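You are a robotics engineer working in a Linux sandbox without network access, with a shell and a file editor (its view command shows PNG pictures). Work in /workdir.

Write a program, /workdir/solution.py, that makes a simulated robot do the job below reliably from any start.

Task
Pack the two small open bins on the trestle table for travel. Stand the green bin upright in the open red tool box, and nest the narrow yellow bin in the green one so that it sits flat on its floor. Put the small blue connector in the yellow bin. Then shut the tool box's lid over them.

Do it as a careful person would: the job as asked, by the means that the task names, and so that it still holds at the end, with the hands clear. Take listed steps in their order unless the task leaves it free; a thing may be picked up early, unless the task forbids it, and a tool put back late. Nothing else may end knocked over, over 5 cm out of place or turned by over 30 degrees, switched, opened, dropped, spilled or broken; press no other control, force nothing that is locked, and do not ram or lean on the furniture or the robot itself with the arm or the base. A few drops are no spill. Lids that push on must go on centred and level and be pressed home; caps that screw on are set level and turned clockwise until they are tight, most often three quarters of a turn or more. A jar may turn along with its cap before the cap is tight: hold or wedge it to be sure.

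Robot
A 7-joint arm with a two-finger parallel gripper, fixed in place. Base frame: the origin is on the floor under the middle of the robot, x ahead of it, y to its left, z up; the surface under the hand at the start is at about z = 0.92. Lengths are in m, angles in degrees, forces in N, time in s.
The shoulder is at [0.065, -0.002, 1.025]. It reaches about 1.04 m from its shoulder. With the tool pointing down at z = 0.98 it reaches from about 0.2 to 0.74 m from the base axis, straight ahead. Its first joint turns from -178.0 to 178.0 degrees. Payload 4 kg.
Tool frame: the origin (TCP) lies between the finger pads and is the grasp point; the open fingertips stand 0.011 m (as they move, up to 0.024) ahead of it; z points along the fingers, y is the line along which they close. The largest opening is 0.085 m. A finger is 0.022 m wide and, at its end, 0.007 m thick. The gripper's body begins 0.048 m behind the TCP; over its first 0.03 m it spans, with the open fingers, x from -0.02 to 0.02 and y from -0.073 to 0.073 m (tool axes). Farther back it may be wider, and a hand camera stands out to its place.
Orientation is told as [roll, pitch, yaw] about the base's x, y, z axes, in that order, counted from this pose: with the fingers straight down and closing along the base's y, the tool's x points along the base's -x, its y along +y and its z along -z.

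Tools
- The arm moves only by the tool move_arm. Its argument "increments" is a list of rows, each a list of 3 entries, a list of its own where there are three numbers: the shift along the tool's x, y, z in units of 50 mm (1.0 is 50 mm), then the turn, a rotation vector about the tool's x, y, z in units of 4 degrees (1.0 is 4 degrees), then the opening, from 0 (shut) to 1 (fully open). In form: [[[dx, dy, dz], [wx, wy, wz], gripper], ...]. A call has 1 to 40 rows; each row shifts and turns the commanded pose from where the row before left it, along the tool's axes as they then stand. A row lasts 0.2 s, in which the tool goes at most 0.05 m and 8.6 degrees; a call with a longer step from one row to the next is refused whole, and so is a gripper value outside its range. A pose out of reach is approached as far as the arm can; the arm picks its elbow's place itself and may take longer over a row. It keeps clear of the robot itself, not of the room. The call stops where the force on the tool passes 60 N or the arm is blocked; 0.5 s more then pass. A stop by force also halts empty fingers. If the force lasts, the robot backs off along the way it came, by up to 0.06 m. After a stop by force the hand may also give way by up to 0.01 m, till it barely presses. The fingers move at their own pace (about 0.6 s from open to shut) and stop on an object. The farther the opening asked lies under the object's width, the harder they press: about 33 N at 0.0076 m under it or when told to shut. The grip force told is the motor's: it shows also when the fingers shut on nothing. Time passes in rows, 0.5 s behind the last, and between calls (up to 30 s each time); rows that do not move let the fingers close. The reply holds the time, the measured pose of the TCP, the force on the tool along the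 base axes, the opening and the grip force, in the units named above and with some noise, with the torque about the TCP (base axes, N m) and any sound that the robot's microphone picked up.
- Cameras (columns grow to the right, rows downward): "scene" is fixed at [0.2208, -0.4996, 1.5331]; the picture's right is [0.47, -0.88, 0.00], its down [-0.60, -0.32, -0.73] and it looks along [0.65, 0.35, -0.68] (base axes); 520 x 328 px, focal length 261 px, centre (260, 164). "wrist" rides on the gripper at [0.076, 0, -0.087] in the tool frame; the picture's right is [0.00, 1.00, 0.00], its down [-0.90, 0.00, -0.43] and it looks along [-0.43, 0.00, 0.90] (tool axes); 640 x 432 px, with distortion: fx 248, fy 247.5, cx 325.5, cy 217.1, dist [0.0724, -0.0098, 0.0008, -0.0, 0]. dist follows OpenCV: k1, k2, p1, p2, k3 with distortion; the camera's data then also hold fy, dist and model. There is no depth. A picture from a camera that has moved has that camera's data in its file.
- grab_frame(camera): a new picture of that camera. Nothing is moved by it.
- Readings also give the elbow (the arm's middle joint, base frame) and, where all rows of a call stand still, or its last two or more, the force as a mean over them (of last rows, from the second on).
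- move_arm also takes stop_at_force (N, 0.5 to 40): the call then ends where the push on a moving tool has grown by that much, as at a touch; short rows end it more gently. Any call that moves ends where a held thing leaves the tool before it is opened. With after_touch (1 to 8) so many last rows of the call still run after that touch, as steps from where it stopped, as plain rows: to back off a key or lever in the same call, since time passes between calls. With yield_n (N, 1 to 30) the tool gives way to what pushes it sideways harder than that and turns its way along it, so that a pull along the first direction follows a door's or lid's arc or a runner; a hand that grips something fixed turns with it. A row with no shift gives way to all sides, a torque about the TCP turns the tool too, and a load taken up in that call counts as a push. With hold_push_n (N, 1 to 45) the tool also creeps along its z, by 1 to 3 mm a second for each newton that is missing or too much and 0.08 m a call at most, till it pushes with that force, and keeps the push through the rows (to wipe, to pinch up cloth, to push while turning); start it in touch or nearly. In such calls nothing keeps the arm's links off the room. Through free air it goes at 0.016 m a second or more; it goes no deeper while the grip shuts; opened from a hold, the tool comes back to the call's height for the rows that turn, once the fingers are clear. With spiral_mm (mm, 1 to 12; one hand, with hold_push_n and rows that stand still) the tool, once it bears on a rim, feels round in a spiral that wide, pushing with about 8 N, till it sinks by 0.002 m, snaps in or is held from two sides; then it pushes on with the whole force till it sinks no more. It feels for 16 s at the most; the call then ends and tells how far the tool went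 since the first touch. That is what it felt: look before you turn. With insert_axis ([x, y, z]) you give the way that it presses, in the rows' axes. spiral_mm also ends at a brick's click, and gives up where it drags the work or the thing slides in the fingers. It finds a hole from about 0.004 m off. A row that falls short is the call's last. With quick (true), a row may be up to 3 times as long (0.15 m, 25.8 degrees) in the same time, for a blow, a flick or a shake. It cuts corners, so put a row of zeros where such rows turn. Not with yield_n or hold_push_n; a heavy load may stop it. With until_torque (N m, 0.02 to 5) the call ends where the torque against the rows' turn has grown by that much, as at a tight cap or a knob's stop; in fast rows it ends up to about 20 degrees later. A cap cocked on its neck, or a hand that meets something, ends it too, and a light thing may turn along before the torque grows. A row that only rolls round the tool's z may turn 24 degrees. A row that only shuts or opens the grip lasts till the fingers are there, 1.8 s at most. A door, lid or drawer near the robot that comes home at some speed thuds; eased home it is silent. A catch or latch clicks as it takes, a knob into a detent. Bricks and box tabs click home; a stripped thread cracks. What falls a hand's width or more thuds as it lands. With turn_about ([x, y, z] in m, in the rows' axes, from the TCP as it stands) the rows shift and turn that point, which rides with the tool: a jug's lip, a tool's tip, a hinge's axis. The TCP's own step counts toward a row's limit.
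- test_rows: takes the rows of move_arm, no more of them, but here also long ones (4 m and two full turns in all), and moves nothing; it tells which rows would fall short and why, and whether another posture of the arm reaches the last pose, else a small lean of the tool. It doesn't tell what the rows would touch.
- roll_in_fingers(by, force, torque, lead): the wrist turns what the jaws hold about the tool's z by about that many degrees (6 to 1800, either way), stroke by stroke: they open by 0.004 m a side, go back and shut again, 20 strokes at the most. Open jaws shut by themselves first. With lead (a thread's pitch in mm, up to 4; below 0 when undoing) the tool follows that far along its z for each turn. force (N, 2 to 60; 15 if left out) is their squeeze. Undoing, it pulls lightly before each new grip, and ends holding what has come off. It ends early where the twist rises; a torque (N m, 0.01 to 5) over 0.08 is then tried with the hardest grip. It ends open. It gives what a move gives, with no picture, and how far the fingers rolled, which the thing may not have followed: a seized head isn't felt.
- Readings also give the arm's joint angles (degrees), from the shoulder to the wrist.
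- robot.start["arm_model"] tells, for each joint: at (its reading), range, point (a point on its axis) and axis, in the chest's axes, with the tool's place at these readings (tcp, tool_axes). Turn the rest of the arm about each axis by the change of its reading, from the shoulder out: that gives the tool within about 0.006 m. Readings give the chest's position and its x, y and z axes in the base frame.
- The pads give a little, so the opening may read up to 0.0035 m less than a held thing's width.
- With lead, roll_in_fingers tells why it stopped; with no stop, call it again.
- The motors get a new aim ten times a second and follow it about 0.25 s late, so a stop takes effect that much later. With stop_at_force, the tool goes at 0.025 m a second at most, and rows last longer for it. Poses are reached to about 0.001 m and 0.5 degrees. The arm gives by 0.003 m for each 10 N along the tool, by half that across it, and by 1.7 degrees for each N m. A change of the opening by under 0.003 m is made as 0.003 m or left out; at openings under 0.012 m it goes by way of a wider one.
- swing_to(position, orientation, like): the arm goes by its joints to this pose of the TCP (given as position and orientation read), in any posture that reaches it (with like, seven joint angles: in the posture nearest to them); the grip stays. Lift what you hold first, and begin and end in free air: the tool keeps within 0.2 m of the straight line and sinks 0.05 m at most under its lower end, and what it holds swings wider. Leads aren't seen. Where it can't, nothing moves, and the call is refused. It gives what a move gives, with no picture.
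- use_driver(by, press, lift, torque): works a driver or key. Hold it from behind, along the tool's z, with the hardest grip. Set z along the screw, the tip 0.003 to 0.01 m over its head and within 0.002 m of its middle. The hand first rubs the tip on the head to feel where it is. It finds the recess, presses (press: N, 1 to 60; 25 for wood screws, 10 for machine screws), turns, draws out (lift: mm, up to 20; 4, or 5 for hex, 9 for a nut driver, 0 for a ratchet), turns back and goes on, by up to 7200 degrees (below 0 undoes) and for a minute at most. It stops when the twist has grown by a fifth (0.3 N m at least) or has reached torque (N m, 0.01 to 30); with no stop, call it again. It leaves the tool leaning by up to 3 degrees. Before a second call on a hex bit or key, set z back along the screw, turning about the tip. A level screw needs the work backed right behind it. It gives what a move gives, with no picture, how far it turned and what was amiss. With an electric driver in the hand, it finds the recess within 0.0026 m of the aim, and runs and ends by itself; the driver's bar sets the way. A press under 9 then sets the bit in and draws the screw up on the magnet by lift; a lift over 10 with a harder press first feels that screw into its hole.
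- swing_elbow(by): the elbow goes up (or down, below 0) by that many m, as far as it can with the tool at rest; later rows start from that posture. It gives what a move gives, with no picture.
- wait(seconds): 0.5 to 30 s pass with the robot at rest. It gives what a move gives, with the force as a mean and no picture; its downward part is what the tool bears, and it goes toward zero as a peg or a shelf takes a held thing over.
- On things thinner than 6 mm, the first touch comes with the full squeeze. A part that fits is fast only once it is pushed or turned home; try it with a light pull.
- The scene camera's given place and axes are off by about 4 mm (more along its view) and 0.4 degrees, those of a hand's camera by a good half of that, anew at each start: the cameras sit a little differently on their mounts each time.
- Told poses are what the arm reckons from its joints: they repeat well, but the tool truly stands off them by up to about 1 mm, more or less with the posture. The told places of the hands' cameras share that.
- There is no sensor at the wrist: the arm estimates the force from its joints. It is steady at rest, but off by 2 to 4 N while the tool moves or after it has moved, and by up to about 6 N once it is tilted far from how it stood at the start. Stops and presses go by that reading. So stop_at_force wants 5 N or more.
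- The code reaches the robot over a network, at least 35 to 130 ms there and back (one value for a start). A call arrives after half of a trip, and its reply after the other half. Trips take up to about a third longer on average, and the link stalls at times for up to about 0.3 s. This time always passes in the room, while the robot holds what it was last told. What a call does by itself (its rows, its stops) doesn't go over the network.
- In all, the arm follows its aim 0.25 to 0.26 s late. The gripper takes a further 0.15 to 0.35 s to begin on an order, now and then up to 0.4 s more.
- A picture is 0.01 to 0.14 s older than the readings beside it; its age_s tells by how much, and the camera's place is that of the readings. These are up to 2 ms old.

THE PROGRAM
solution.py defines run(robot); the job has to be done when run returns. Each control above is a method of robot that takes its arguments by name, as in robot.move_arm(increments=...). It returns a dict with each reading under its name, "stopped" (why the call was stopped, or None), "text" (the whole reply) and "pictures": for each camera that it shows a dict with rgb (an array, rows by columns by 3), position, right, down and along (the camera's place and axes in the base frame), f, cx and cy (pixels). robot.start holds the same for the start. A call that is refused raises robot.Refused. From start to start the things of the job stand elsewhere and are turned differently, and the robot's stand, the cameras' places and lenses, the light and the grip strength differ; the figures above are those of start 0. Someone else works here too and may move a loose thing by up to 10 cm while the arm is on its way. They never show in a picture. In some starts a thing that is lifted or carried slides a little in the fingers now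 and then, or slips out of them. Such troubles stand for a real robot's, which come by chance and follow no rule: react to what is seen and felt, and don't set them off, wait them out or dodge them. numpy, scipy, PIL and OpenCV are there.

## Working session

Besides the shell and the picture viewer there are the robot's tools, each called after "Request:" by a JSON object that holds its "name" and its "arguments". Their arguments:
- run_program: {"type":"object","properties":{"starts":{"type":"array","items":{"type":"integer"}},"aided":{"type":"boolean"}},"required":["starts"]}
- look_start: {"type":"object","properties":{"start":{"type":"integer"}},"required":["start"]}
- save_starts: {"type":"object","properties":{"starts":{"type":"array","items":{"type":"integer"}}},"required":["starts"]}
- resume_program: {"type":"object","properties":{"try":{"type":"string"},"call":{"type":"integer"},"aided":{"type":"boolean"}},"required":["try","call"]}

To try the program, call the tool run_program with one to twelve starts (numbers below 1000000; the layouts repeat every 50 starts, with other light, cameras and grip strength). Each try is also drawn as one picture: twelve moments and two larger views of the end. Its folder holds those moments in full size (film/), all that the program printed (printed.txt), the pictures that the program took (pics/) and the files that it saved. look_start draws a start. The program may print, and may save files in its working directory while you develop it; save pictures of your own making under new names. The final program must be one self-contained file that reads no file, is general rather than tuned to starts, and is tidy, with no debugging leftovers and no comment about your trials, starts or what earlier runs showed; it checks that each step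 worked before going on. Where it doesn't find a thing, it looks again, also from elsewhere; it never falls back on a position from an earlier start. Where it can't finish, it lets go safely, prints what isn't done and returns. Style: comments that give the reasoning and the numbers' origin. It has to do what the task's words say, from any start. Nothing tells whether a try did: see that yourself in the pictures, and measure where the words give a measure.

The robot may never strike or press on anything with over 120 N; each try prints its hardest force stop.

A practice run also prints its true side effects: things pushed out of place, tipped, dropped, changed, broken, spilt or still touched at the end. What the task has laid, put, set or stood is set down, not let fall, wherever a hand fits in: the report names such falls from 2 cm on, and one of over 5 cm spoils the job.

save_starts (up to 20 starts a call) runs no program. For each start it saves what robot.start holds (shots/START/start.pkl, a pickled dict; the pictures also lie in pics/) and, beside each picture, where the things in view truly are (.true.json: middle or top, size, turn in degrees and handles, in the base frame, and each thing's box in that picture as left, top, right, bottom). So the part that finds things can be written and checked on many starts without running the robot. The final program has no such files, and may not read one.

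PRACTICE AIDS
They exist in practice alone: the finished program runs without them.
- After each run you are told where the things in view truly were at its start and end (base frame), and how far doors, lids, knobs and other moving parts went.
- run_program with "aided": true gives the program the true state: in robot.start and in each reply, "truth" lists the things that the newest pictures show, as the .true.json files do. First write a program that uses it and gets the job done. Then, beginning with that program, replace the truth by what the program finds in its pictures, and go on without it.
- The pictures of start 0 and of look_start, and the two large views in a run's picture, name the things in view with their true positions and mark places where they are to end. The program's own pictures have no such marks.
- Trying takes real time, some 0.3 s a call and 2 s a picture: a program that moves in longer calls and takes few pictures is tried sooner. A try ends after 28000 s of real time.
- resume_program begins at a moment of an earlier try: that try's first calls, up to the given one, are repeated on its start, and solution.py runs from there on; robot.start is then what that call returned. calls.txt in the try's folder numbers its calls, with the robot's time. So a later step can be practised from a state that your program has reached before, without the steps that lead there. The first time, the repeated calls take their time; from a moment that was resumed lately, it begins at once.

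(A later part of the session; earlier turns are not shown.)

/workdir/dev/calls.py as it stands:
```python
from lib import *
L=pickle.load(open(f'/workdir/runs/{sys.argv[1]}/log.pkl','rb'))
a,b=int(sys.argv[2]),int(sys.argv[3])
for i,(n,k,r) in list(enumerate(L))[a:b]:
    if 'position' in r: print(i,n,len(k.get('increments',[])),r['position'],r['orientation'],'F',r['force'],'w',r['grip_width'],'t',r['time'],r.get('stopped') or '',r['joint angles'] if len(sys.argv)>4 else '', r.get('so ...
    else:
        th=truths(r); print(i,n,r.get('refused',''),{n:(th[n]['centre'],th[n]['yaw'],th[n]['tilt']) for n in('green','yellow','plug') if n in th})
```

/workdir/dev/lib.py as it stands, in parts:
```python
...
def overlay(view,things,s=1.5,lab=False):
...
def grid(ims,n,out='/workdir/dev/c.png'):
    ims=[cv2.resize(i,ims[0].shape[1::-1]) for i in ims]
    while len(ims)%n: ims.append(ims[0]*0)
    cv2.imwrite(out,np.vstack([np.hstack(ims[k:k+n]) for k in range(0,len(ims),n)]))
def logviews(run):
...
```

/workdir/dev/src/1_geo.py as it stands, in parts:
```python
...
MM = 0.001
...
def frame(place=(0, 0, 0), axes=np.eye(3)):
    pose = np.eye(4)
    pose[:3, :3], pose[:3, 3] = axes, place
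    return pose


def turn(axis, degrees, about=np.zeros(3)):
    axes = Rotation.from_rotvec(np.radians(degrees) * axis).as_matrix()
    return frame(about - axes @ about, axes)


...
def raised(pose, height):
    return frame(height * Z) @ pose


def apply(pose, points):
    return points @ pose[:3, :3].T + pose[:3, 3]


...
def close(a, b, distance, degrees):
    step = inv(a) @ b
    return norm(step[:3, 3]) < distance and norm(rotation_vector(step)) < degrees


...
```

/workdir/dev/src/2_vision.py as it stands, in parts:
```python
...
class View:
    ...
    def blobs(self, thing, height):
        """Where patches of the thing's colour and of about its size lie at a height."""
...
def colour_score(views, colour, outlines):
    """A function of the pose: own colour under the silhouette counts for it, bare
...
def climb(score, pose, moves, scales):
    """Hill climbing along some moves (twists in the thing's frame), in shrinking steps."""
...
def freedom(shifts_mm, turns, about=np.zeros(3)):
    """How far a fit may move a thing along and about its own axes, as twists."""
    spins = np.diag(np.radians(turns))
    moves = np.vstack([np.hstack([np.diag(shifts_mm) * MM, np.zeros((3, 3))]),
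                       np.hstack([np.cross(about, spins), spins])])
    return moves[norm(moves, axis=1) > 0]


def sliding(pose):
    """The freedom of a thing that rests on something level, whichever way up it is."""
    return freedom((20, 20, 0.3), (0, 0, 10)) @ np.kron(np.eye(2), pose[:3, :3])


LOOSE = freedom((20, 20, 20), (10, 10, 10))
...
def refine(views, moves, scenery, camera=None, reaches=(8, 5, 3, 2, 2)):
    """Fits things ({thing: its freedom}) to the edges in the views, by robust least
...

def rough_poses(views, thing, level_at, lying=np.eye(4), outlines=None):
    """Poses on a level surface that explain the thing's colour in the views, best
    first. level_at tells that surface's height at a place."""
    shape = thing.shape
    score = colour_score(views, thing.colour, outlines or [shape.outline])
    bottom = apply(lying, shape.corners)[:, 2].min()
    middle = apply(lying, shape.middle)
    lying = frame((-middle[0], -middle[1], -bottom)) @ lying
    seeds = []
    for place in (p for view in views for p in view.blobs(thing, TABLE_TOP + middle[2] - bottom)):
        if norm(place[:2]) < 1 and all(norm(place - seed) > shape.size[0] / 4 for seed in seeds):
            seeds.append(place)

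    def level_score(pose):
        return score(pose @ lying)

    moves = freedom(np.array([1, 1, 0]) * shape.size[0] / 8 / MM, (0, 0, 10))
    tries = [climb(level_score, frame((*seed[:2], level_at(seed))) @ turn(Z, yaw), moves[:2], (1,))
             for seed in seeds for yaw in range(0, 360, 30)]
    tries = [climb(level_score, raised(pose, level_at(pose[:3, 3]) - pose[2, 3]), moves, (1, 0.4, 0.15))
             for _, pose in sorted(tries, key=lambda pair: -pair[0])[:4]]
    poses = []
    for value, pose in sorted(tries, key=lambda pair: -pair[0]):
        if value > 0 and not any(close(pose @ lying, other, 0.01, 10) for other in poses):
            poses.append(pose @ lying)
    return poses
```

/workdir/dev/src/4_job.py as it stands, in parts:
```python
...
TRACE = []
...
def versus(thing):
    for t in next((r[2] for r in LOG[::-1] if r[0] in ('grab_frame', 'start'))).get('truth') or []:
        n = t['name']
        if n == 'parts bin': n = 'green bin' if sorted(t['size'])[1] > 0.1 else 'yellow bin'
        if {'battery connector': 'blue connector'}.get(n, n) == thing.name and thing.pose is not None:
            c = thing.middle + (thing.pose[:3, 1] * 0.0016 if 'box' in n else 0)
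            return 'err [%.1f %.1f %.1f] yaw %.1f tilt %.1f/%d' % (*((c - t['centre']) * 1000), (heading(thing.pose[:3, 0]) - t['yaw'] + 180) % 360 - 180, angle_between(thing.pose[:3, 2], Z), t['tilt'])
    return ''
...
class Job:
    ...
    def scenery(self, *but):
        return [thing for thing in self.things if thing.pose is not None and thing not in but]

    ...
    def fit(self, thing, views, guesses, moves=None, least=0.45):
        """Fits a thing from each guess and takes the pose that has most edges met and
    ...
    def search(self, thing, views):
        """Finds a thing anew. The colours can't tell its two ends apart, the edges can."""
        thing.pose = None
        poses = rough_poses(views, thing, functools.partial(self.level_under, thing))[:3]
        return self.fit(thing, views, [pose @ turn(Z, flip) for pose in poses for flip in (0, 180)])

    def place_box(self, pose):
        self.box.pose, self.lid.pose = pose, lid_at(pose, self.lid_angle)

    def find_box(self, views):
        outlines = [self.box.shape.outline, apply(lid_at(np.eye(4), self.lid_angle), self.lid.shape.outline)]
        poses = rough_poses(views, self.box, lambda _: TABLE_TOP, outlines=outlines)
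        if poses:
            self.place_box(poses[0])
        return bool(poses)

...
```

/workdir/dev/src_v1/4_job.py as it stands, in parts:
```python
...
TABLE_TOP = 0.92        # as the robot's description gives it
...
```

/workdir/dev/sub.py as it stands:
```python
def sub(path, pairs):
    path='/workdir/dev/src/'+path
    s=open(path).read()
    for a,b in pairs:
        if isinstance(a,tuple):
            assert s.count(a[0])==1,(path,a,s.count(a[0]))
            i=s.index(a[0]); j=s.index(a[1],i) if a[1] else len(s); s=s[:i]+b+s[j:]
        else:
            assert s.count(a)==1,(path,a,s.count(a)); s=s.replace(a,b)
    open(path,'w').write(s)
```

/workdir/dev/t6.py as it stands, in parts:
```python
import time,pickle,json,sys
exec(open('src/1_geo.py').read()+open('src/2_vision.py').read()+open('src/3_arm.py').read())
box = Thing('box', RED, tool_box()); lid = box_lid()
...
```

Request:
{"name": "run_program", "arguments": {"starts": [18,19,20,21,22,23,24,25,26,27], "aided": true}}

```text
start 18: the program ran to its end; ended at 84 s after 35 calls; force stops 0; side effects: g bin tipped; g bin was dropped, not set down; picture: runs/013_start18/film.png
truly, at the start (base frame, m): parts bin middle [0.438, 0.099, 0.96], turned 88.0 degrees; red tool box inside top [0.68, 0.0, 0.927], turned -90.0 degrees; parts bin middle [0.414, -0.055, 0.947], turned -180.0 degrees; battery connector middle [0.602, -0.261, 0.932], turned 62.0 degrees; red tool box lid middle [0.828, 0.0, 1.105], turned to 100.0 degrees (shut 0.0, open 100.0); red tool box latch middle [0.57, -0.135, 0.994], turned to 80.0 degrees (shut 0.0, open 80.0); battery lead middle [0.321, -0.269, 0.93], turned -90.0 degrees; satellite antenna middle [0.44, -0.3, 0.949], turned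 -90.0 degrees; red tool box middle [0.67, 0.0, 0.964], turned -90.0 degrees; hexacopter fifth motor middle [0.629, 0.252, 1.039], turned to 0.0 degrees (shut 0.0, open 360.0); hexacopter fourth motor middle [0.274, 0.361, 1.044], turned to 0.0 degrees (shut 0.0, open 360.0); far right folding arm middle [0.606, 0.313, 1.195], turned to -0.0 degrees (shut 0.0, open 72.0); right folding arm middle [0.331, 0.405, 1.193], turned to -0.0 degrees (shut 0.0, open 70.0)
truly, at the end (base frame, m): parts bin middle [0.5, 0.02, 0.995], turned 91.0 degrees; red tool box inside top [0.68, 0.0, 0.927], turned -90.0 degrees; parts bin middle [0.371, -0.065, 0.947], turned -178.0 degrees; battery connector middle [0.602, -0.261, 0.932], turned 62.0 degrees; red tool box lid middle [0.828, 0.0, 1.105], turned to 100.0 degrees (shut 0.0, open 100.0); red tool box latch middle [0.57, -0.135, 0.994], turned to 80.0 degrees (shut 0.0, open 80.0); red tool box middle [0.67, 0.0, 0.964], turned -90.0 degrees; hexacopter fifth motor middle [0.629, 0.252, 1.039], turned to 0.0 degrees (shut 0.0, open 360.0); satellite antenna middle [0.44, -0.3, 0.949], turned -90.0 degrees; far right folding arm middle [0.606, 0.313, 1.195], turned to -0.0 degrees (shut 0.0, open 72.0); battery lead middle [0.321, -0.269, 0.93], turned -90.0 degrees
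truly, parts that move: red tool box lid turns from 0 (shut) to 100 (open) degrees: 100 at the start, 100 to 100 on the way, 100 at the end; red tool box latch turns from 0 (shut) to 80 (open) degrees: 80 at the start, 80 to 80 on the way, 80 at the end; hexacopter fifth motor turns from 0 (shut) to 360 (open) degrees: 0 at the start, 0 to 0 on the way, 0 at the end; hexacopter fourth motor turns from 0 (shut) to 360 (open) degrees: 0 at the start, 0 to 0 on the way, 0 at the end; far right folding arm turns from 0 (shut) to 72 (open) degrees: -0 at the start, -0 to -0 on the way, -0 at the end; right folding arm turns from 0 (shut) to 70 (open) degrees: -0 at the start, -0 to -0 on the way, -0 at the end
Trying again: the held thing left the tool.

start 19: the program ran to its end; ended at 67 s after 35 calls; force stops 0; side effects: parts bin was let fall 4 cm into its place; picture: runs/013_start19/film.png
truly, at the start (base frame, m): parts bin middle [0.388, 0.049, 0.96], turned -154.0 degrees; red tool box inside top [0.68, -0.1, 0.927], turned -90.0 degrees; parts bin middle [0.302, -0.227, 0.947], turned 108.0 degrees; battery connector middle [0.483, -0.137, 0.932], turned 166.0 degrees; red tool box lid middle [0.828, -0.1, 1.105], turned to 100.0 degrees (shut 0.0, open 100.0); red tool box latch middle [0.57, -0.235, 0.994], turned to 80.0 degrees (shut 0.0, open 80.0); red tool box middle [0.67, -0.1, 0.964], turned -90.0 degrees; hexacopter fifth motor middle [0.629, 0.152, 1.039], turned to 0.0 degrees (shut 0.0, open 360.0); far right folding arm middle [0.606, 0.213, 1.195], turned to -0.0 degrees (shut 0.0, open 72.0); satellite antenna middle [0.44, -0.4, 0.949], turned -90.0 degrees; battery lead middle [0.321, -0.369, 0.93], turned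 -90.0 degrees; hexacopter fourth motor middle [0.274, 0.261, 1.044], turned to 0.0 degrees (shut 0.0, open 360.0); right folding arm middle [0.331, 0.305, 1.193], turned to -0.0 degrees (shut 0.0, open 70.0)
truly, at the end (base frame, m): parts bin middle [0.591, -0.12, 1.047], turned 86.0 degrees; parts bin middle [0.302, -0.227, 0.947], turned 108.0 degrees; battery connector middle [0.483, -0.137, 0.932], turned 166.0 degrees; red tool box lid middle [0.828, -0.1, 1.105], turned to 100.0 degrees (shut 0.0, open 100.0); red tool box latch middle [0.57, -0.235, 0.994], turned to 80.0 degrees (shut 0.0, open 80.0); red tool box middle [0.67, -0.1, 0.964], turned -90.0 degrees; hexacopter fifth motor middle [0.629, 0.152, 1.039], turned to 0.0 degrees (shut 0.0, open 360.0); satellite antenna middle [0.44, -0.4, 0.949], turned -90.0 degrees; far right folding arm middle [0.606, 0.213, 1.195], turned to -0.0 degrees (shut 0.0, open 72.0); battery lead middle [0.321, -0.369, 0.93], turned -90.0 degrees
truly, parts that move: red tool box lid turns from 0 (shut) to 100 (open) degrees: 100 at the start, 100 to 100 on the way, 100 at the end; red tool box latch turns from 0 (shut) to 80 (open) degrees: 80 at the start, 80 to 80 on the way, 80 at the end; hexacopter fifth motor turns from 0 (shut) to 360 (open) degrees: 0 at the start, 0 to 0 on the way, 0 at the end; far right folding arm turns from 0 (shut) to 72 (open) degrees: -0 at the start, -0 to -0 on the way, -0 at the end; hexacopter fourth motor turns from 0 (shut) to 360 (open) degrees: 0 at the start, 0 to 0 on the way, 0 at the end; right folding arm turns from 0 (shut) to 70 (open) degrees: -0 at the start, -0 to -0 on the way, -0 at the end
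Trying again: the held thing left the tool.

start 20: the program ran to its end; ended at 1570 s after 850 calls; force stops 0; side effects: none; picture: runs/013_start20/film.png
truly, at the start (base frame, m): parts bin middle [0.39, 0.032, 0.96], turned 180.0 degrees; red tool box inside top [0.68, -0.05, 0.927], turned -90.0 degrees; parts bin middle [0.303, -0.151, 0.947], turned -106.0 degrees; battery connector middle [0.649, -0.318, 0.932], turned 86.0 degrees; red tool box lid middle [0.828, -0.05, 1.105], turned to 100.0 degrees (shut 0.0, open 100.0); red tool box latch middle [0.57, -0.185, 0.994], turned to 80.0 degrees (shut 0.0, open 80.0); battery lead middle [0.321, -0.319, 0.93], turned -90.0 degrees; satellite antenna middle [0.44, -0.35, 0.949], turned -90.0 degrees; red tool box middle [0.67, -0.05, 0.964], turned -90.0 degrees; hexacopter fifth motor middle [0.629, 0.202, 1.039], turned to 0.0 degrees (shut 0.0, open 360.0); hexacopter fourth motor middle [0.274, 0.311, 1.044], turned to 0.0 degrees (shut 0.0, open 360.0); far right folding arm middle [0.606, 0.263, 1.195], turned to -0.0 degrees (shut 0.0, open 72.0); right folding arm middle [0.331, 0.355, 1.193], turned to -0.0 degrees (shut 0.0, open 70.0)
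truly, at the end (base frame, m): parts bin middle [0.669, -0.078, 1.002], turned 90.0 degrees; parts bin middle [0.303, -0.151, 0.947], turned -106.0 degrees; battery connector middle [0.649, -0.318, 0.932], turned 86.0 degrees; red tool box lid middle [0.828, -0.05, 1.105], turned to 100.0 degrees (shut 0.0, open 100.0); satellite antenna middle [0.44, -0.35, 0.949], turned -90.0 degrees; red tool box latch middle [0.57, -0.185, 0.994], turned to 80.0 degrees (shut 0.0, open 80.0); battery lead middle [0.321, -0.319, 0.93], turned -90.0 degrees; red tool box middle [0.67, -0.05, 0.964], turned -90.0 degrees
truly, parts that move: red tool box lid turns from 0 (shut) to 100 (open) degrees: 100 at the start, 100 to 100 on the way, 100 at the end; red tool box latch turns from 0 (shut) to 80 (open) degrees: 80 at the start, 80 to 80 on the way, 80 at the end; hexacopter fifth motor turns from 0 (shut) to 360 (open) degrees: 0 at the start, 0 to 0 on the way, 0 at the end; hexacopter fourth motor turns from 0 (shut) to 360 (open) degrees: 0 at the start, 0 to 0 on the way, 0 at the end; far right folding arm turns from 0 (shut) to 72 (open) degrees: -0 at the start, -0 to -0 on the way, -0 at the end; right folding arm turns from 0 (shut) to 70 (open) degrees: -0 at the start, -0 to -0 on the way, -0 at the end
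Trying again: the held thing left the tool.
Trying again: the green bin is nowhere to be seen.
Trying again: the green bin is nowhere to be seen.
Trying again: the green bin is nowhere to be seen.
Trying again: the green bin is nowhere to be seen.
Trying again: the green bin is nowhere to be seen.
Trying again: the green bin is nowhere to be seen.
Trying again: the green bin is nowhere to be seen.
Trying again: the green bin is nowhere to be seen.
Trying again: the green bin is nowhere to be seen.
Trying again: the green bin is nowhere to be seen.
Trying again: the green bin is nowhere to be seen.
Trying again: the green bin is nowhere to be seen.
Trying again: the green bin is nowhere to be seen.
Trying again: the green bin is nowhere to be seen.
Trying again: the green bin is nowhere to be seen.
Trying again: the green bin is nowhere to be seen.
Trying again: the green bin is nowhere to be seen.
Trying again: the green bin is nowhere to be seen.
Trying again: the green bin is nowhere to be seen.
Trying again: the green bin is nowhere to be seen.
Trying again: the green bin is nowhere to be seen.
Trying again: the green bin is nowhere to be seen.
Trying again: the green bin is nowhere to be seen.

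start 21: the program ran to its end; ended at 119 s after 62 calls; force stops 0; side effects: none; picture: runs/013_start21/film.png
truly, at the start (base frame, m): parts bin middle [0.38, -0.011, 0.96], turned 161.0 degrees; red tool box inside top [0.68, -0.05, 0.927], turned -90.0 degrees; parts bin middle [0.454, -0.186, 0.947], turned -1.0 degrees; battery connector middle [0.473, -0.272, 0.932], turned 136.0 degrees; red tool box lid middle [0.828, -0.05, 1.105], turned to 100.0 degrees (shut 0.0, open 100.0); red tool box latch middle [0.57, -0.185, 0.994], turned to 80.0 degrees (shut 0.0, open 80.0); battery lead middle [0.321, -0.319, 0.93], turned -90.0 degrees; satellite antenna middle [0.44, -0.35, 0.949], turned -90.0 degrees; red tool box middle [0.67, -0.05, 0.964], turned -90.0 degrees; hexacopter fifth motor middle [0.629, 0.202, 1.039], turned to 0.0 degrees (shut 0.0, open 360.0); hexacopter fourth motor middle [0.274, 0.311, 1.044], turned to 0.0 degrees (shut 0.0, open 360.0); far right folding arm middle [0.606, 0.263, 1.195], turned to -0.0 degrees (shut 0.0, open 72.0); right folding arm middle [0.331, 0.355, 1.193], turned to -0.0 degrees (shut 0.0, open 70.0)
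truly, at the end (base frame, m): parts bin middle [0.685, -0.05, 0.967], turned 89.0 degrees; red tool box inside top [0.68, -0.05, 0.927], turned -90.0 degrees; parts bin middle [0.322, -0.119, 0.947], turned 120.0 degrees; battery connector middle [0.473, -0.272, 0.932], turned 136.0 degrees; red tool box lid middle [0.828, -0.05, 1.105], turned to 100.0 degrees (shut 0.0, open 100.0); red tool box latch middle [0.57, -0.185, 0.994], turned to 80.0 degrees (shut 0.0, open 80.0); red tool box middle [0.67, -0.05, 0.964], turned -90.0 degrees; hexacopter fifth motor middle [0.629, 0.202, 1.039], turned to 0.0 degrees (shut 0.0, open 360.0); satellite antenna middle [0.44, -0.35, 0.949], turned -90.0 degrees; far right folding arm middle [0.606, 0.263, 1.195], turned to -0.0 degrees (shut 0.0, open 72.0); battery lead middle [0.321, -0.319, 0.93], turned -90.0 degrees
truly, parts that move: red tool box lid turns from 0 (shut) to 100 (open) degrees: 100 at the start, 100 to 100 on the way, 100 at the end; red tool box latch turns from 0 (shut) to 80 (open) degrees: 80 at the start, 80 to 80 on the way, 80 at the end; hexacopter fifth motor turns from 0 (shut) to 360 (open) degrees: 0 at the start, 0 to 0 on the way, 0 at the end; hexacopter fourth motor turns from 0 (shut) to 360 (open) degrees: 0 at the start, 0 to 0 on the way, 0 at the end; far right folding arm turns from 0 (shut) to 72 (open) degrees: -0 at the start, -0 to -0 on the way, -0 at the end; right folding arm turns from 0 (shut) to 70 (open) degrees: -0 at the start, -0 to -0 on the way, -0 at the end
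Trying again: the held thing left the tool.

start 22: the program ran to its end; ended at 109 s after 58 calls; force stops 0; side effects: none; picture: runs/013_start22/film.png
truly, at the start (base frame, m): parts bin middle [0.37, 0.072, 0.96], turned -178.0 degrees; red tool box inside top [0.68, -0.05, 0.927], turned -90.0 degrees; parts bin middle [0.39, -0.164, 0.947], turned 109.0 degrees; battery connector middle [0.547, -0.345, 0.932], turned 13.0 degrees; red tool box lid middle [0.828, -0.05, 1.105], turned to 100.0 degrees (shut 0.0, open 100.0); red tool box latch middle [0.57, -0.185, 0.994], turned to 80.0 degrees (shut 0.0, open 80.0); battery lead middle [0.321, -0.319, 0.93], turned -90.0 degrees; red tool box middle [0.67, -0.05, 0.964], turned -90.0 degrees; satellite antenna middle [0.44, -0.35, 0.949], turned -90.0 degrees; hexacopter fifth motor middle [0.629, 0.202, 1.039], turned to 0.0 degrees (shut 0.0, open 360.0); hexacopter fourth motor middle [0.274, 0.311, 1.044], turned to 0.0 degrees (shut 0.0, open 360.0); right folding arm middle [0.331, 0.355, 1.193], turned to -0.0 degrees (shut 0.0, open 70.0)
truly, at the end (base frame, m): parts bin middle [0.685, -0.049, 0.967], turned 89.0 degrees; red tool box inside top [0.68, -0.05, 0.927], turned -90.0 degrees; parts bin middle [0.48, -0.046, 0.947], turned 112.0 degrees; battery connector middle [0.547, -0.345, 0.932], turned 13.0 degrees; red tool box lid middle [0.828, -0.05, 1.105], turned to 100.0 degrees (shut 0.0, open 100.0); red tool box latch middle [0.57, -0.185, 0.994], turned to 80.0 degrees (shut 0.0, open 80.0); red tool box middle [0.67, -0.05, 0.964], turned -90.0 degrees; hexacopter fifth motor middle [0.629, 0.202, 1.039], turned to 0.0 degrees (shut 0.0, open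 360.0); satellite antenna middle [0.44, -0.35, 0.949], turned -90.0 degrees; far right folding arm middle [0.606, 0.263, 1.195], turned to -0.0 degrees (shut 0.0, open 72.0); battery lead middle [0.321, -0.319, 0.93], turned -90.0 degrees
truly, parts that move: red tool box lid turns from 0 (shut) to 100 (open) degrees: 100 at the start, 100 to 100 on the way, 100 at the end; red tool box latch turns from 0 (shut) to 80 (open) degrees: 80 at the start, 80 to 80 on the way, 80 at the end; hexacopter fifth motor turns from 0 (shut) to 360 (open) degrees: 0 at the start, 0 to 0 on the way, 0 at the end; hexacopter fourth motor turns from 0 (shut) to 360 (open) degrees: 0 at the start, 0 to 0 on the way, 0 at the end; right folding arm turns from 0 (shut) to 70 (open) degrees: -0 at the start, -0 to -0 on the way, -0 at the end; far right folding arm turns from 0 (shut) to 72 (open) degrees: -0 at the start, -0 to -0 on the way, -0 at the end
Trying again: the held thing left the tool.

start 23: the program ran to its end; ended at 78 s after 35 calls; force stops 0; side effects: g bin was dropped, not set down; parts bin was let fall 12 cm into its place; picture: runs/013_start23/film.png
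truly, at the start (base frame, m): parts bin middle [0.36, 0.0, 0.96], turned -90.0 degrees; red tool box inside top [0.68, -0.1, 0.927], turned -90.0 degrees; parts bin middle [0.404, -0.209, 0.947], turned -176.0 degrees; battery connector middle [0.4, -0.145, 0.932], turned 174.0 degrees; red tool box lid middle [0.828, -0.1, 1.105], turned to 100.0 degrees (shut 0.0, open 100.0); red tool box latch middle [0.57, -0.235, 0.994], turned to 80.0 degrees (shut 0.0, open 80.0); red tool box middle [0.67, -0.1, 0.964], turned -90.0 degrees; hexacopter fifth motor middle [0.629, 0.152, 1.039], turned to 0.0 degrees (shut 0.0, open 360.0); far right folding arm middle [0.606, 0.213, 1.195], turned to -0.0 degrees (shut 0.0, open 72.0); satellite antenna middle [0.44, -0.4, 0.949], turned -90.0 degrees; battery lead middle [0.321, -0.369, 0.93], turned -90.0 degrees; hexacopter fourth motor middle [0.274, 0.261, 1.044], turned to 0.0 degrees (shut 0.0, open 360.0); right folding arm middle [0.331, 0.305, 1.193], turned to -0.0 degrees (shut 0.0, open 70.0)
truly, at the end (base frame, m): parts bin middle [0.677, -0.136, 0.967], turned 89.0 degrees; red tool box inside top [0.68, -0.1, 0.927], turned -90.0 degrees; parts bin middle [0.404, -0.209, 0.947], turned -176.0 degrees; battery connector middle [0.4, -0.145, 0.932], turned 174.0 degrees; red tool box lid middle [0.828, -0.1, 1.105], turned to 100.0 degrees (shut 0.0, open 100.0); red tool box latch middle [0.57, -0.235, 0.994], turned to 80.0 degrees (shut 0.0, open 80.0); red tool box middle [0.67, -0.1, 0.964], turned -90.0 degrees; hexacopter fifth motor middle [0.629, 0.152, 1.039], turned to 0.0 degrees (shut 0.0, open 360.0); satellite antenna middle [0.44, -0.4, 0.949], turned -90.0 degrees; far right folding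 arm middle [0.606, 0.213, 1.195], turned to -0.0 degrees (shut 0.0, open 72.0); battery lead middle [0.321, -0.369, 0.93], turned -90.0 degrees
truly, parts that move: red tool box lid turns from 0 (shut) to 100 (open) degrees: 100 at the start, 100 to 100 on the way, 100 at the end; red tool box latch turns from 0 (shut) to 80 (open) degrees: 80 at the start, 80 to 80 on the way, 80 at the end; hexacopter fifth motor turns from 0 (shut) to 360 (open) degrees: 0 at the start, 0 to 0 on the way, 0 at the end; far right folding arm turns from 0 (shut) to 72 (open) degrees: -0 at the start, -0 to -0 on the way, -0 at the end; hexacopter fourth motor turns from 0 (shut) to 360 (open) degrees: 0 at the start, 0 to 0 on the way, 0 at the end; right folding arm turns from 0 (shut) to 70 (open) degrees: -0 at the start, -0 to -0 on the way, -0 at the end
Trying again: the held thing left the tool.

start 24: the program ran to its end; ended at 110 s after 58 calls; force stops 0; side effects: g bin tipped; picture: runs/013_start24/film.png
truly, at the start (base frame, m): parts bin middle [0.439, 0.026, 0.96], turned 83.0 degrees; red tool box inside top [0.68, -0.05, 0.927], turned -90.0 degrees; parts bin middle [0.46, -0.227, 0.947], turned -179.0 degrees; battery connector middle [0.53, -0.15, 0.932], turned -51.0 degrees; red tool box lid middle [0.828, -0.05, 1.105], turned to 100.0 degrees (shut 0.0, open 100.0); red tool box latch middle [0.57, -0.185, 0.994], turned to 80.0 degrees (shut 0.0, open 80.0); battery lead middle [0.321, -0.319, 0.93], turned -90.0 degrees; red tool box middle [0.67, -0.05, 0.964], turned -90.0 degrees; satellite antenna middle [0.44, -0.35, 0.949], turned -90.0 degrees; hexacopter fifth motor middle [0.629, 0.202, 1.039], turned to 0.0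 degrees (shut 0.0, open 360.0); hexacopter fourth motor middle [0.274, 0.311, 1.044], turned to 0.0 degrees (shut 0.0, open 360.0); far right folding arm middle [0.606, 0.263, 1.195], turned to -0.0 degrees (shut 0.0, open 72.0); right folding arm middle [0.331, 0.355, 1.193], turned to -0.0 degrees (shut 0.0, open 70.0)
truly, at the end (base frame, m): parts bin middle [0.684, -0.051, 0.967], turned 90.0 degrees; red tool box inside top [0.68, -0.05, 0.927], turned -90.0 degrees; parts bin middle [0.436, -0.06, 0.955], turned 73.0 degrees; battery connector middle [0.524, -0.155, 0.932], turned -51.0 degrees; red tool box lid middle [0.828, -0.05, 1.105], turned to 100.0 degrees (shut 0.0, open 100.0); red tool box latch middle [0.57, -0.185, 0.994], turned to 80.0 degrees (shut 0.0, open 80.0); red tool box middle [0.67, -0.05, 0.964], turned -90.0 degrees; hexacopter fifth motor middle [0.629, 0.202, 1.039], turned to 0.0 degrees (shut 0.0, open 360.0); satellite antenna middle [0.44, -0.35, 0.949], turned -90.0 degrees; far right folding arm middle [0.606, 0.263, 1.195], turned to -0.0 degrees (shut 0.0, open 72.0); battery lead middle [0.321, -0.319, 0.93], turned -90.0 degrees
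truly, parts that move: red tool box lid turns from 0 (shut) to 100 (open) degrees: 100 at the start, 100 to 100 on the way, 100 at the end; red tool box latch turns from 0 (shut) to 80 (open) degrees: 80 at the start, 80 to 80 on the way, 80 at the end; hexacopter fifth motor turns from 0 (shut) to 360 (open) degrees: 0 at the start, 0 to 0 on the way, 0 at the end; hexacopter fourth motor turns from 0 (shut) to 360 (open) degrees: 0 at the start, 0 to 0 on the way, 0 at the end; far right folding arm turns from 0 (shut) to 72 (open) degrees: -0 at the start, -0 to -0 on the way, -0 at the end; right folding arm turns from 0 (shut) to 70 (open) degrees: -0 at the start, -0 to -0 on the way, -0 at the end
Trying again: the held thing left the tool.

start 25: the program ran to its end; ended at 69 s after 35 calls; force stops 0; side effects: g bin was dropped, not set down; parts bin was let fall 13 cm into its place; picture: runs/013_start25/film.png
truly, at the start (base frame, m): parts bin middle [0.388, 0.002, 0.96], turned -82.0 degrees; red tool box inside top [0.73, -0.1, 0.927], turned -90.0 degrees; parts bin middle [0.38, -0.179, 0.947], turned 16.0 degrees; battery connector middle [0.626, -0.333, 0.932], turned 141.0 degrees; red tool box lid middle [0.878, -0.1, 1.105], turned to 100.0 degrees (shut 0.0, open 100.0); red tool box latch middle [0.62, -0.235, 0.994], turned to 80.0 degrees (shut 0.0, open 80.0); red tool box middle [0.72, -0.1, 0.964], turned -90.0 degrees; hexacopter fifth motor middle [0.679, 0.152, 1.039], turned to 0.0 degrees (shut 0.0, open 360.0); far right folding arm middle [0.656, 0.213, 1.195], turned to -0.0 degrees (shut 0.0, open 72.0); satellite antenna middle [0.49, -0.4, 0.949], turned -90.0 degrees; battery lead middle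 [0.371, -0.369, 0.93], turned -90.0 degrees; hexacopter fourth motor middle [0.324, 0.261, 1.044], turned to 0.0 degrees (shut 0.0, open 360.0); right folding arm middle [0.381, 0.305, 1.193], turned to -0.0 degrees (shut 0.0, open 70.0)
truly, at the end (base frame, m): parts bin middle [0.731, -0.146, 0.967], turned 96.0 degrees; red tool box inside top [0.73, -0.1, 0.927], turned -90.0 degrees; parts bin middle [0.38, -0.179, 0.947], turned 16.0 degrees; battery connector middle [0.626, -0.333, 0.932], turned 141.0 degrees; red tool box lid middle [0.878, -0.1, 1.105], turned to 100.0 degrees (shut 0.0, open 100.0); red tool box latch middle [0.62, -0.235, 0.994], turned to 80.0 degrees (shut 0.0, open 80.0); red tool box middle [0.72, -0.1, 0.964], turned -90.0 degrees; hexacopter fifth motor middle [0.679, 0.152, 1.039], turned to 0.0 degrees (shut 0.0, open 360.0); satellite antenna middle [0.49, -0.4, 0.949], turned -90.0 degrees; far right folding arm middle [0.656, 0.213, 1.195], turned to -0.0 degrees (shut 0.0, open 72.0); battery lead middle [0.371, -0.369, 0.93], turned -90.0 degrees
truly, parts that move: red tool box lid turns from 0 (shut) to 100 (open) degrees: 100 at the start, 100 to 100 on the way, 100 at the end; red tool box latch turns from 0 (shut) to 80 (open) degrees: 80 at the start, 80 to 80 on the way, 80 at the end; hexacopter fifth motor turns from 0 (shut) to 360 (open) degrees: 0 at the start, 0 to 0 on the way, 0 at the end; far right folding arm turns from 0 (shut) to 72 (open) degrees: -0 at the start, -0 to -0 on the way, -0 at the end; hexacopter fourth motor turns from 0 (shut) to 360 (open) degrees: 0 at the start, 0 to 0 on the way, 0 at the end; right folding arm turns from 0 (shut) to 70 (open) degrees: -0 at the start, -0 to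 -0 on the way, -0 at the end
Trying again: the held thing left the tool.

start 26: the program ran to its end; ended at 79 s after 35 calls; force stops 0; side effects: g bin tipped; g bin was dropped, not set down; picture: runs/013_start26/film.png
truly, at the start (base frame, m): parts bin middle [0.395, 0.094, 0.96], turned -104.0 degrees; red tool box inside top [0.68, -0.05, 0.927], turned -90.0 degrees; parts bin middle [0.428, -0.164, 0.947], turned 77.0 degrees; battery connector middle [0.71, -0.239, 0.932], turned 142.0 degrees; red tool box lid middle [0.828, -0.05, 1.105], turned to 100.0 degrees (shut 0.0, open 100.0); red tool box latch middle [0.57, -0.185, 0.994], turned to 80.0 degrees (shut 0.0, open 80.0); battery lead middle [0.321, -0.319, 0.93], turned -90.0 degrees; red tool box middle [0.67, -0.05, 0.964], turned -90.0 degrees; hexacopter fifth motor middle [0.629, 0.202, 1.039], turned to 0.0 degrees (shut 0.0, open 360.0); satellite antenna middle [0.44, -0.35, 0.949], turned -90.0 degrees; far right folding arm middle [0.606, 0.263, 1.195], turned to -0.0 degrees (shut 0.0, open 72.0); right folding arm middle [0.331, 0.355, 1.193], turned to -0.0 degrees (shut 0.0, open 70.0)
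truly, at the end (base frame, m): parts bin middle [0.709, -0.077, 0.989], turned 90.0 degrees; parts bin middle [0.428, -0.164, 0.947], turned 77.0 degrees; battery connector middle [0.71, -0.239, 0.932], turned 142.0 degrees; red tool box lid middle [0.828, -0.05, 1.105], turned to 100.0 degrees (shut 0.0, open 100.0); red tool box latch middle [0.57, -0.185, 0.994], turned to 80.0 degrees (shut 0.0, open 80.0); red tool box middle [0.67, -0.05, 0.964], turned -90.0 degrees; hexacopter fifth motor middle [0.629, 0.202, 1.039], turned to 0.0 degrees (shut 0.0, open 360.0); satellite antenna middle [0.44, -0.35, 0.949], turned -90.0 degrees; far right folding arm middle [0.606, 0.263, 1.195], turned to -0.0 degrees (shut 0.0, open 72.0); battery lead middle [0.321, -0.319, 0.93], turned -90.0 degrees
truly, parts that move: red tool box lid turns from 0 (shut) to 100 (open) degrees: 100 at the start, 100 to 100 on the way, 100 at the end; red tool box latch turns from 0 (shut) to 80 (open) degrees: 80 at the start, 80 to 80 on the way, 80 at the end; hexacopter fifth motor turns from 0 (shut) to 360 (open) degrees: 0 at the start, 0 to 0 on the way, 0 at the end; far right folding arm turns from 0 (shut) to 72 (open) degrees: -0 at the start, -0 to -0 on the way, -0 at the end; right folding arm turns from 0 (shut) to 70 (open) degrees: -0 at the start, -0 to -0 on the way, -0 at the end; hexacopter fourth motor turns from 0 (shut) to 360 (open) degrees: 0 at the start, 0 to 0 on the way, 0 at the end
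Trying again: the held thing left the tool.

start 27: the program ran to its end; ended at 72 s after 35 calls; force stops 0; side effects: g bin tipped; picture: runs/013_start27/film.png
truly, at the start (base frame, m): parts bin middle [0.346, 0.024, 0.96], turned 86.0 degrees; red tool box inside top [0.68, -0.1, 0.927], turned -90.0 degrees; parts bin middle [0.431, -0.17, 0.947], turned 20.0 degrees; battery connector middle [0.47, -0.274, 0.932], turned 36.0 degrees; red tool box lid middle [0.828, -0.1, 1.105], turned to 100.0 degrees (shut 0.0, open 100.0); red tool box latch middle [0.57, -0.235, 0.994], turned to 80.0 degrees (shut 0.0, open 80.0); red tool box middle [0.67, -0.1, 0.964], turned -90.0 degrees; hexacopter fifth motor middle [0.629, 0.152, 1.039], turned to 0.0 degrees (shut 0.0, open 360.0); far right folding arm middle [0.606, 0.213, 1.195], turned to -0.0 degrees (shut 0.0, open 72.0); satellite antenna middle [0.44, -0.4, 0.949], turned -90.0 degrees; battery lead middle [0.321, -0.369, 0.93], turned -90.0 degrees; hexacopter fourth motor middle [0.274, 0.261, 1.044], turned to 0.0 degrees (shut 0.0, open 360.0); right folding arm middle [0.331, 0.305, 1.193], turned to -0.0 degrees (shut 0.0, open 70.0)
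truly, at the end (base frame, m): parts bin middle [0.499, -0.086, 0.997], turned 90.0 degrees; red tool box inside top [0.68, -0.1, 0.927], turned -90.0 degrees; parts bin middle [0.341, -0.199, 0.947], turned 19.0 degrees; battery connector middle [0.47, -0.274, 0.932], turned 36.0 degrees; red tool box lid middle [0.828, -0.1, 1.105], turned to 100.0 degrees (shut 0.0, open 100.0); red tool box latch middle [0.57, -0.235, 0.994], turned to 80.0 degrees (shut 0.0, open 80.0); red tool box middle [0.67, -0.1, 0.964], turned -90.0 degrees; hexacopter fifth motor middle [0.629, 0.152, 1.039], turned to 0.0 degrees (shut 0.0, open 360.0); satellite antenna middle [0.44, -0.4, 0.949], turned -90.0 degrees; far right folding arm middle [0.606, 0.213, 1.195], turned to -0.0 degrees (shut 0.0, open 72.0); battery lead middle [0.321, -0.369, 0.93], turned -90.0 degrees
truly, parts that move: red tool box lid turns from 0 (shut) to 100 (open) degrees: 100 at the start, 100 to 100 on the way, 100 at the end; red tool box latch turns from 0 (shut) to 80 (open) degrees: 80 at the start, 80 to 80 on the way, 80 at the end; hexacopter fifth motor turns from 0 (shut) to 360 (open) degrees: 0 at the start, 0 to 0 on the way, 0 at the end; far right folding arm turns from 0 (shut) to 72 (open) degrees: -0 at the start, -0 to -0 on the way, -0 at the end; hexacopter fourth motor turns from 0 (shut) to 360 (open) degrees: 0 at the start, 0 to 0 on the way, 0 at the end; right folding arm turns from 0 (shut) to 70 (open) degrees: -0 at the start, -0 to -0 on the way, -0 at the end
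Trying again: the held thing left the tool.
```

```bash
cd /workdir/dev; cat > ends.py <<'EOF'
from lib import *
ims=[]
for r in sys.argv[1:]:
    f=sorted(glob.glob(f'/workdir/runs/{r}/film/*.png'))[-1]; im=cv2.imread(f); h,w=im.shape[:2]
    im=cv2.resize(im[int(h*.3):int(h*.9),int(w*.4):int(w*.95)],(420,290),interpolation=cv2.INTER_CUBIC); cv2.putText(im,r,(5,20),0,.6,(255,0,255),2); ims.append(im)
grid(ims,3)
EOF
python ends.py 013_start{18,19,20,24,26,27}; grep -h INJECT ../runs/013_*/trace.txt; python calls.py 013_start20 15 24; python calls.py 013_start24 48 60
```

```text
17 INJECT green [-35.1 -88.0 177.1]
17 INJECT green [22.4 -86.1 177.2]
44 INJECT yellow [19.1 -115.9 167.5]
40 INJECT yellow [18.9 -115.5 167.4]
17 INJECT green [14.5 -55.5 178.7]
40 INJECT yellow [19.6 -115.3 167.6]
17 INJECT green [14.2 -58.1 180.8]
17 INJECT green [21.5 -86.6 177.4]
17 INJECT green [-31.0 -87.8 177.1]
15 move_arm 2 [0.3886, -0.0423, 0.995] [0.0, 0.0, 179.5] F [-0.4, -0.6, 0.5] w 0.004 t 38.0   
16 move_arm 2 [0.3886, -0.0424, 1.0095] [0.3, 0.0, 179.6] F [0.6, -0.6, -3.5] w 0.004 t 39.0   
17 grab_frame  {'green': ([0.39, 0.03, 0.974], 180.0, 1), 'yellow': ([0.303, -0.151, 0.947], -106.0, 0), 'plug': ([0.649, -0.318, 0.932], 86.0, 0)}
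18 move_arm 27 [0.6052, -0.0531, 1.134] [-0.1, -0.1, 89.8] F [-0.2, -0.2, -0.4] w 0.0 t 45.3 stopped in row 26: the held thing left the tool; the commanded pose is now the measured one  
19 move_arm 2 [0.6052, -0.0532, 1.1339] [-0.2, -0.2, 89.8] F [-0.5, -0.2, -0.9] w 0.0 t 46.3   
20 move_arm 9 [0.3996, -0.0925, 1.1699] [0.1, 0.0, 80.4] F [0.9, 0.2, -0.1] w 0.0 t 48.8   
21 move_arm 1 [0.4001, -0.0921, 1.1702] [-0.1, 0.0, 74.8] F [0.2, -0.4, -0.7] w 0.0 t 49.6   
22 grab_frame  {'green': ([0.664, -0.078, 1.003], 90.0, 35), 'yellow': ([0.303, -0.151, 0.947], -106.0, 0), 'plug': ([0.649, -0.318, 0.932], 86.0, 0)}
23 move_arm 13 [0.3997, -0.0912, 1.1698] [-0.1, -0.2, 164.9] F [0.7, 0.0, -1.4] w 0.0 t 53.0   
48 move_arm 13 [0.3998, -0.0884, 1.1695] [0.1, 0.2, -104.6] F [-0.9, 2.1, 0.8] w 0.0241 t 97.2   
49 grab_frame  {'green': ([0.684, -0.051, 0.967], 90.0, 0), 'yellow': ([0.436, -0.06, 0.955], 73.0, 90), 'plug': ([0.524, -0.155, 0.932], -51.0, 0)}
50 move_arm 7 [0.5521, -0.0899, 1.1693] [-0.3, 0.3, -100.6] F [-1.6, 0.8, 0.2] w 0.0241 t 102.4   
51 move_arm 1 [0.5518, -0.0899, 1.1696] [-0.2, 0.3, -100.6] F [-1.6, 0.9, 0.2] w 0.0241 t 103.2   
52 grab_frame  {'green': ([0.684, -0.051, 0.967], 90.0, 0), 'yellow': ([0.436, -0.06, 0.955], 73.0, 90), 'plug': ([0.524, -0.155, 0.932], -51.0, 0)}
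53 move_arm 13 [0.5515, -0.0903, 1.1703] [-0.4, -0.1, 169.7] F [-1.7, 1.1, 0.7] w 0.0241 t 106.7   
54 grab_frame  {'green': ([0.684, -0.051, 0.967], 90.0, 0), 'yellow': ([0.436, -0.06, 0.955], 73.0, 90), 'plug': ([0.524, -0.155, 0.932], -51.0, 0)}
55 move_arm 13 [0.5519, -0.0906, 1.17] [0.0, -0.4, 79.4] F [-1.3, 1.0, -0.1] w 0.0241 t 110.2   
56 grab_frame  {'green': ([0.684, -0.051, 0.967], 90.0, 0), 'yellow': ([0.436, -0.06, 0.955], 73.0, 90), 'plug': ([0.524, -0.155, 0.932], -51.0, 0)}
```

View /workdir/dev/c.png

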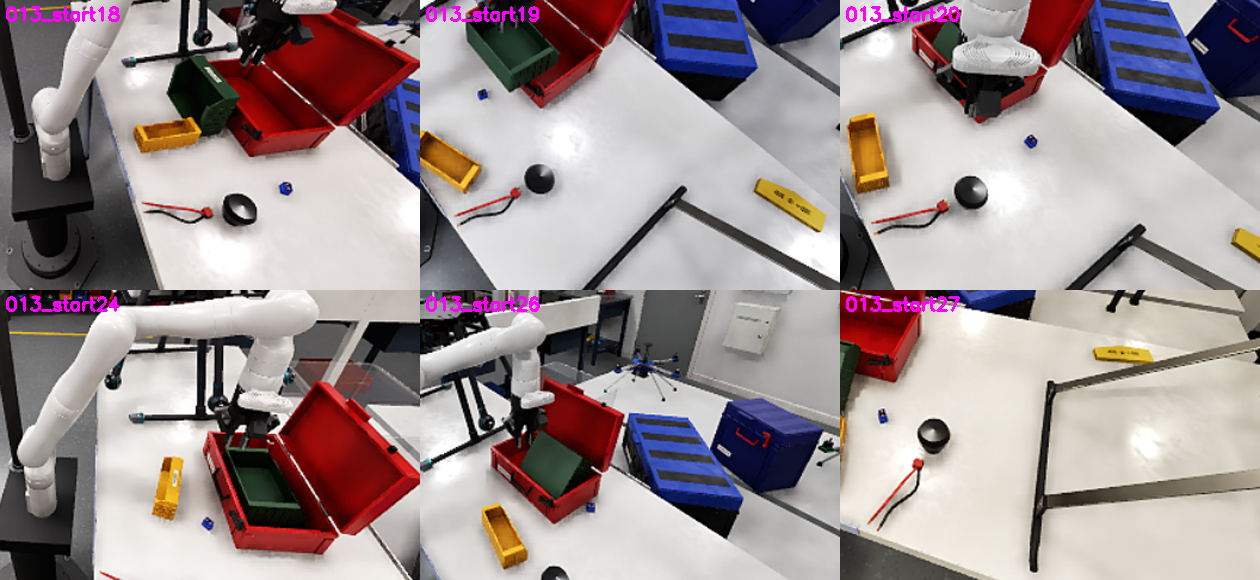

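```bash
cd /workdir/dev; python - <<'EOF'
from sub import sub
sub('2_vision.py',[
(("def rough_poses(",None),'''def seeds_for(views, thing, height):
    """The distinct places within the arm's reach where the thing's colour is seen."""
    seeds = []
    for place in (p for view in views for p in view.blobs(thing, height)):
        if norm(place[:2]) < 1 and all(norm(place - seed) > thing.shape.size[0] / 4 for seed in seeds):
            seeds.append(place)
    return seeds


def best_distinct(tries, count):
    """The poses of the best (score, pose), leaving out repeats and those of no worth."""
    poses = []
    for value, pose in sorted(tries, key=lambda pair: -pair[0]):
        if value > 0 and not any(close(pose, other, 0.01, 10) for other in poses):
            poses.append(pose)
    return poses[:count]


def level_poses(views, thing, level_at, lying=np.eye(4), outlines=None):
    """Poses on a level surface that explain the thing's colour in the views, best
    first. level_at tells that surface's height at a place."""
    shape = thing.shape
    score = colour_score(views, thing.colour, outlines or [shape.outline])
    bottom, middle = apply(lying, shape.corners)[:, 2].min(), apply(lying, shape.middle)
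    lying = frame((-middle[0], -middle[1], -bottom)) @ lying

    def level_score(pose):
        return score(pose @ lying)

    moves = freedom(np.array([1, 1, 0]) * shape.size[0] / 8 / MM, (0, 0, 10))
    tries = [climb(level_score, frame((*seed[:2], level_at(seed))) @ turn(Z, yaw), moves[:2], (1,))
             for seed in seeds_for(views, thing, TABLE_TOP + middle[2] - bottom) for yaw in range(0, 360, 30)]
    tries = [climb(level_score, raised(pose, level_at(pose[:3, 3]) - pose[2, 3]), moves, (1, 0.4, 0.15))
             for _, pose in sorted(tries, key=lambda pair: -pair[0])[:4]]
    return [pose @ lying for pose in best_distinct(tries, 3)]


def tumbled_poses(views, thing):
    """The same for a bin that may lie any way up and on anything; it takes several
    views. A half turn about any axis hardly changes the silhouette, so half of all
    attitudes are searched, and each result is returned with its half turns."""
    shape = thing.shape
    score = colour_score(views, thing.colour, [shape.outline - shape.middle])
    moves = freedom((20, 20, 20), (10, 10, 10))
    seeds = seeds_for(views, thing, TABLE_TOP + 0.06)    # about the middle of a bin that leans on the box
    tries = [climb(score, frame(seed) @ turn(Z, yaw) @ turn(X, roll), moves[:3], (1,))
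             for seed in seeds for yaw in range(0, 180, 30) for roll in range(0, 180, 30)]
    tries = [climb(score, pose, moves, (1, 0.4, 0.15)) for pose in best_distinct(tries, 10)]
    flips = [np.eye(4)] + [turn(axis, 180) for axis in (X, Y, Z)]
    return [pose @ flip @ frame(-shape.middle) for pose in best_distinct(tries, 4) for flip in flips]
''')])
sub('4_job.py',[("rough_poses(views, thing, functools.partial(self.level_under, thing))[:3]","level_poses(views, thing, functools.partial(self.level_under, thing))"),("rough_poses(views, self.box","level_poses(views, self.box")])
EOF
cat > t16.py <<'EOF'
from lib import *
import lib
def setup(run):
    L,V,cam=logviews(run)
    class R: start=L[0][2]
    j=Job(R); j.camera=cam; lib.LOG=L[:1]
    sv=V[:5]; j.find_box(sv); refine(sv,{j.box:sliding(j.box.pose)},j.scenery(),cam,(10,8,5,3,2)); j.place_box(j.box.pose)
    found=[j.box]+[t for t in (j.green,j.yellow) if j.search(t,sv)]
    refine(sv,{t:sliding(t.pose) for t in found},j.scenery(),cam); j.place_box(j.box.pose)
    k=next(i for i,(n,_,r) in enumerate(L) if r.get('stopped') and 'left the' in r['stopped'])
    return j,L,[v for v in V if v.call>k][:6],k
if __name__=='__main__':
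  ims=[]
  for run in sys.argv[1:]:
    j,L,V,k=setup(run); lib.LOG=L[:V[2].call+1]
    thing=j.green if k<30 else j.yellow
    if thing is j.yellow: j.search(j.green,V[:3])
    lib.TRACE.clear(); t=time.time(); up=j.search(thing,V[:3]); print(run,'upright',up,[x.split()[3] for x in lib.TRACE]); lib.TRACE.clear()
    thing.pose=None; G=tumbled_poses(V[:3],thing); t1=time.time()
    j.fit(thing,V[:3],G,LOOSE,least=0.2)
    for x in sorted(lib.TRACE,key=lambda x:-float(x.split()[3]))[:4]: print('  ',x)
    print('   time %.1f %.1f'%(t1-t,time.time()-t1),versus(thing))
    ims.append(overlay(V[1],j.things,0.8))
  grid(ims,3)
EOF
python t16.py 013_start{18,19,20,24,26,27}
```

```text
013_start18 upright False ['0.38', '0.29', '0.29', '0.37']
   26 fit green  0.77 519 [-2.5 -7.3 5.8 0.4 0.7 0.4] err [-1.2 2.5 -0.4] yaw 0.8 tilt 90.0/90
   26 fit green  0.56 375 [1.3 4.7 -2.5 1.8 -0.6 0.4] err [2.0 5.6 -4.4] yaw 0.9 tilt 91.5/90
   26 fit green  0.52 215 [-1.7 -0.7 -2.1 1.6 -0.1 -1.9] err [24.8 3.8 -9.3] yaw -178.3 tilt 109.2/90
   26 fit green  0.47 257 [0.3 -1.9 6.8 -5.8 -0.6 0.9] err [28.0 2.1 -4.2] yaw 0.9 tilt 66.6/90
   time 6.4 7.0 err [-1.2 2.5 -0.4] yaw 0.8 tilt 90.0/90
013_start19 upright False ['0.27', '0.25', '0.21', '0.28']
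   26 fit green  0.81 711 [-0.0 1.1 4.0 -4.1 -0.5 -0.2] err [1.7 -0.8 -0.1] yaw 0.1 tilt 0.5/0
   26 fit green  0.81 715 [-2.3 -9.4 8.4 -4.9 1.5 1.8] err [1.7 -0.8 -0.1] yaw 0.1 tilt 0.5/0
   26 fit green  0.60 402 [-2.7 -4.3 -5.5 4.3 1.5 -1.8] err [3.1 2.1 -2.7] yaw 180.0 tilt 179.6/0
   26 fit green  0.53 407 [0.3 -3.0 4.2 2.6 1.3 0.4] err [5.3 -1.4 -7.2] yaw -179.8 tilt 11.4/0
   time 9.1 3.9 err [1.7 -0.8 -0.1] yaw 0.1 tilt 0.5/0
013_start20 upright False ['0.13', '0.10', '0.05', '0.12', '0.15', '0.12']
   26 fit green  0.96 378 [-0.7 6.6 2.6 -0.4 -0.0 -0.9] err [-3.1 0.3 0.7] yaw 0.1 tilt 35.1/33
   26 fit green  0.95 376 [-1.3 -3.0 19.6 -16.3 0.4 -2.4] err [-3.1 0.2 0.6] yaw 0.1 tilt 35.2/33
   26 fit green  0.95 440 [7.6 -6.2 -1.8 -0.7 -3.3 14.4] err [-3.3 -0.8 2.3] yaw -0.9 tilt 34.2/33
   26 fit green  0.90 384 [-0.0 16.8 -15.5 15.2 0.2 3.7] err [-2.9 0.6 -1.6] yaw 179.1 tilt 143.7/33
   time 3.2 2.8 err [-3.3 -0.8 2.3] yaw -0.9 tilt 34.2/33
013_start24 upright False ['0.25', '0.20', '0.38', '0.34']
   49 fit yellow 0.91 646 [-0.6 -8.7 2.9 7.7 0.8 3.4] err [0.5 -0.2 0.8] yaw 0.0 tilt 90.7/90
   49 fit yellow 0.91 651 [-0.3 -13.9 -0.5 -2.3 0.1 1.6] err [0.5 -0.3 0.7] yaw 0.0 tilt 90.7/90
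   49 fit yellow 0.79 414 [0.2 3.3 3.4 -7.8 -0.4 6.5] err [0.9 0.2 -4.5] yaw -179.8 tilt 90.6/90
   49 fit yellow 0.73 352 [-1.5 4.9 1.4 -2.8 0.1 -2.5] err [0.8 -1.5 -5.9] yaw 0.1 tilt 88.8/90
   time 8.4 4.1 err [0.5 -0.3 0.7] yaw 0.0 tilt 90.7/90
013_start26 upright False ['0.39', '0.38', '0.38', '0.39']
   26 fit green  0.85 220 [1.0 1.9 -2.8 4.6 -2.4 0.9] err [2.0 0.0 2.0] yaw -178.7 tilt 125.4/127
   26 fit green  0.83 240 [0.5 -0.8 -2.9 -1.9 0.6 0.6] err [1.6 0.4 1.4] yaw 0.1 tilt 128.0/127
   26 fit green  0.83 230 [-1.6 1.2 4.7 9.7 1.5 1.9] err [0.9 0.4 2.3] yaw -0.3 tilt 127.7/127
   26 fit green  0.83 215 [3.7 0.3 5.5 -7.0 -3.9 2.6] err [2.0 -0.1 2.2] yaw -178.6 tilt 125.0/127
   time 2.4 2.0 err [1.6 0.4 1.4] yaw 0.1 tilt 128.0/127
013_start27 upright False ['0.14', '0.23', '0.23', '0.21', '0.16', '0.13']
   26 fit green  0.81 447 [-1.5 -2.7 3.8 1.5 2.6 -0.6] err [0.6 0.6 -0.5] yaw 0.1 tilt 36.8/37
   26 fit green  0.71 390 [-0.5 -2.3 3.4 -2.0 0.6 0.1] err [0.8 0.6 -1.9] yaw -0.2 tilt 35.9/37
   26 fit green  0.71 430 [-2.9 0.9 -4.0 3.8 2.9 0.4] err [-1.4 1.0 -1.4] yaw -180.0 tilt 137.9/37
   26 fit green  0.63 365 [-0.7 1.5 -5.8 4.8 -0.5 0.6] err [0.1 1.7 0.8] yaw 179.9 tilt 141.3/37
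   time 3.2 3.5 err [0.6 0.6 -0.5] yaw 0.1 tilt 36.8/37
```

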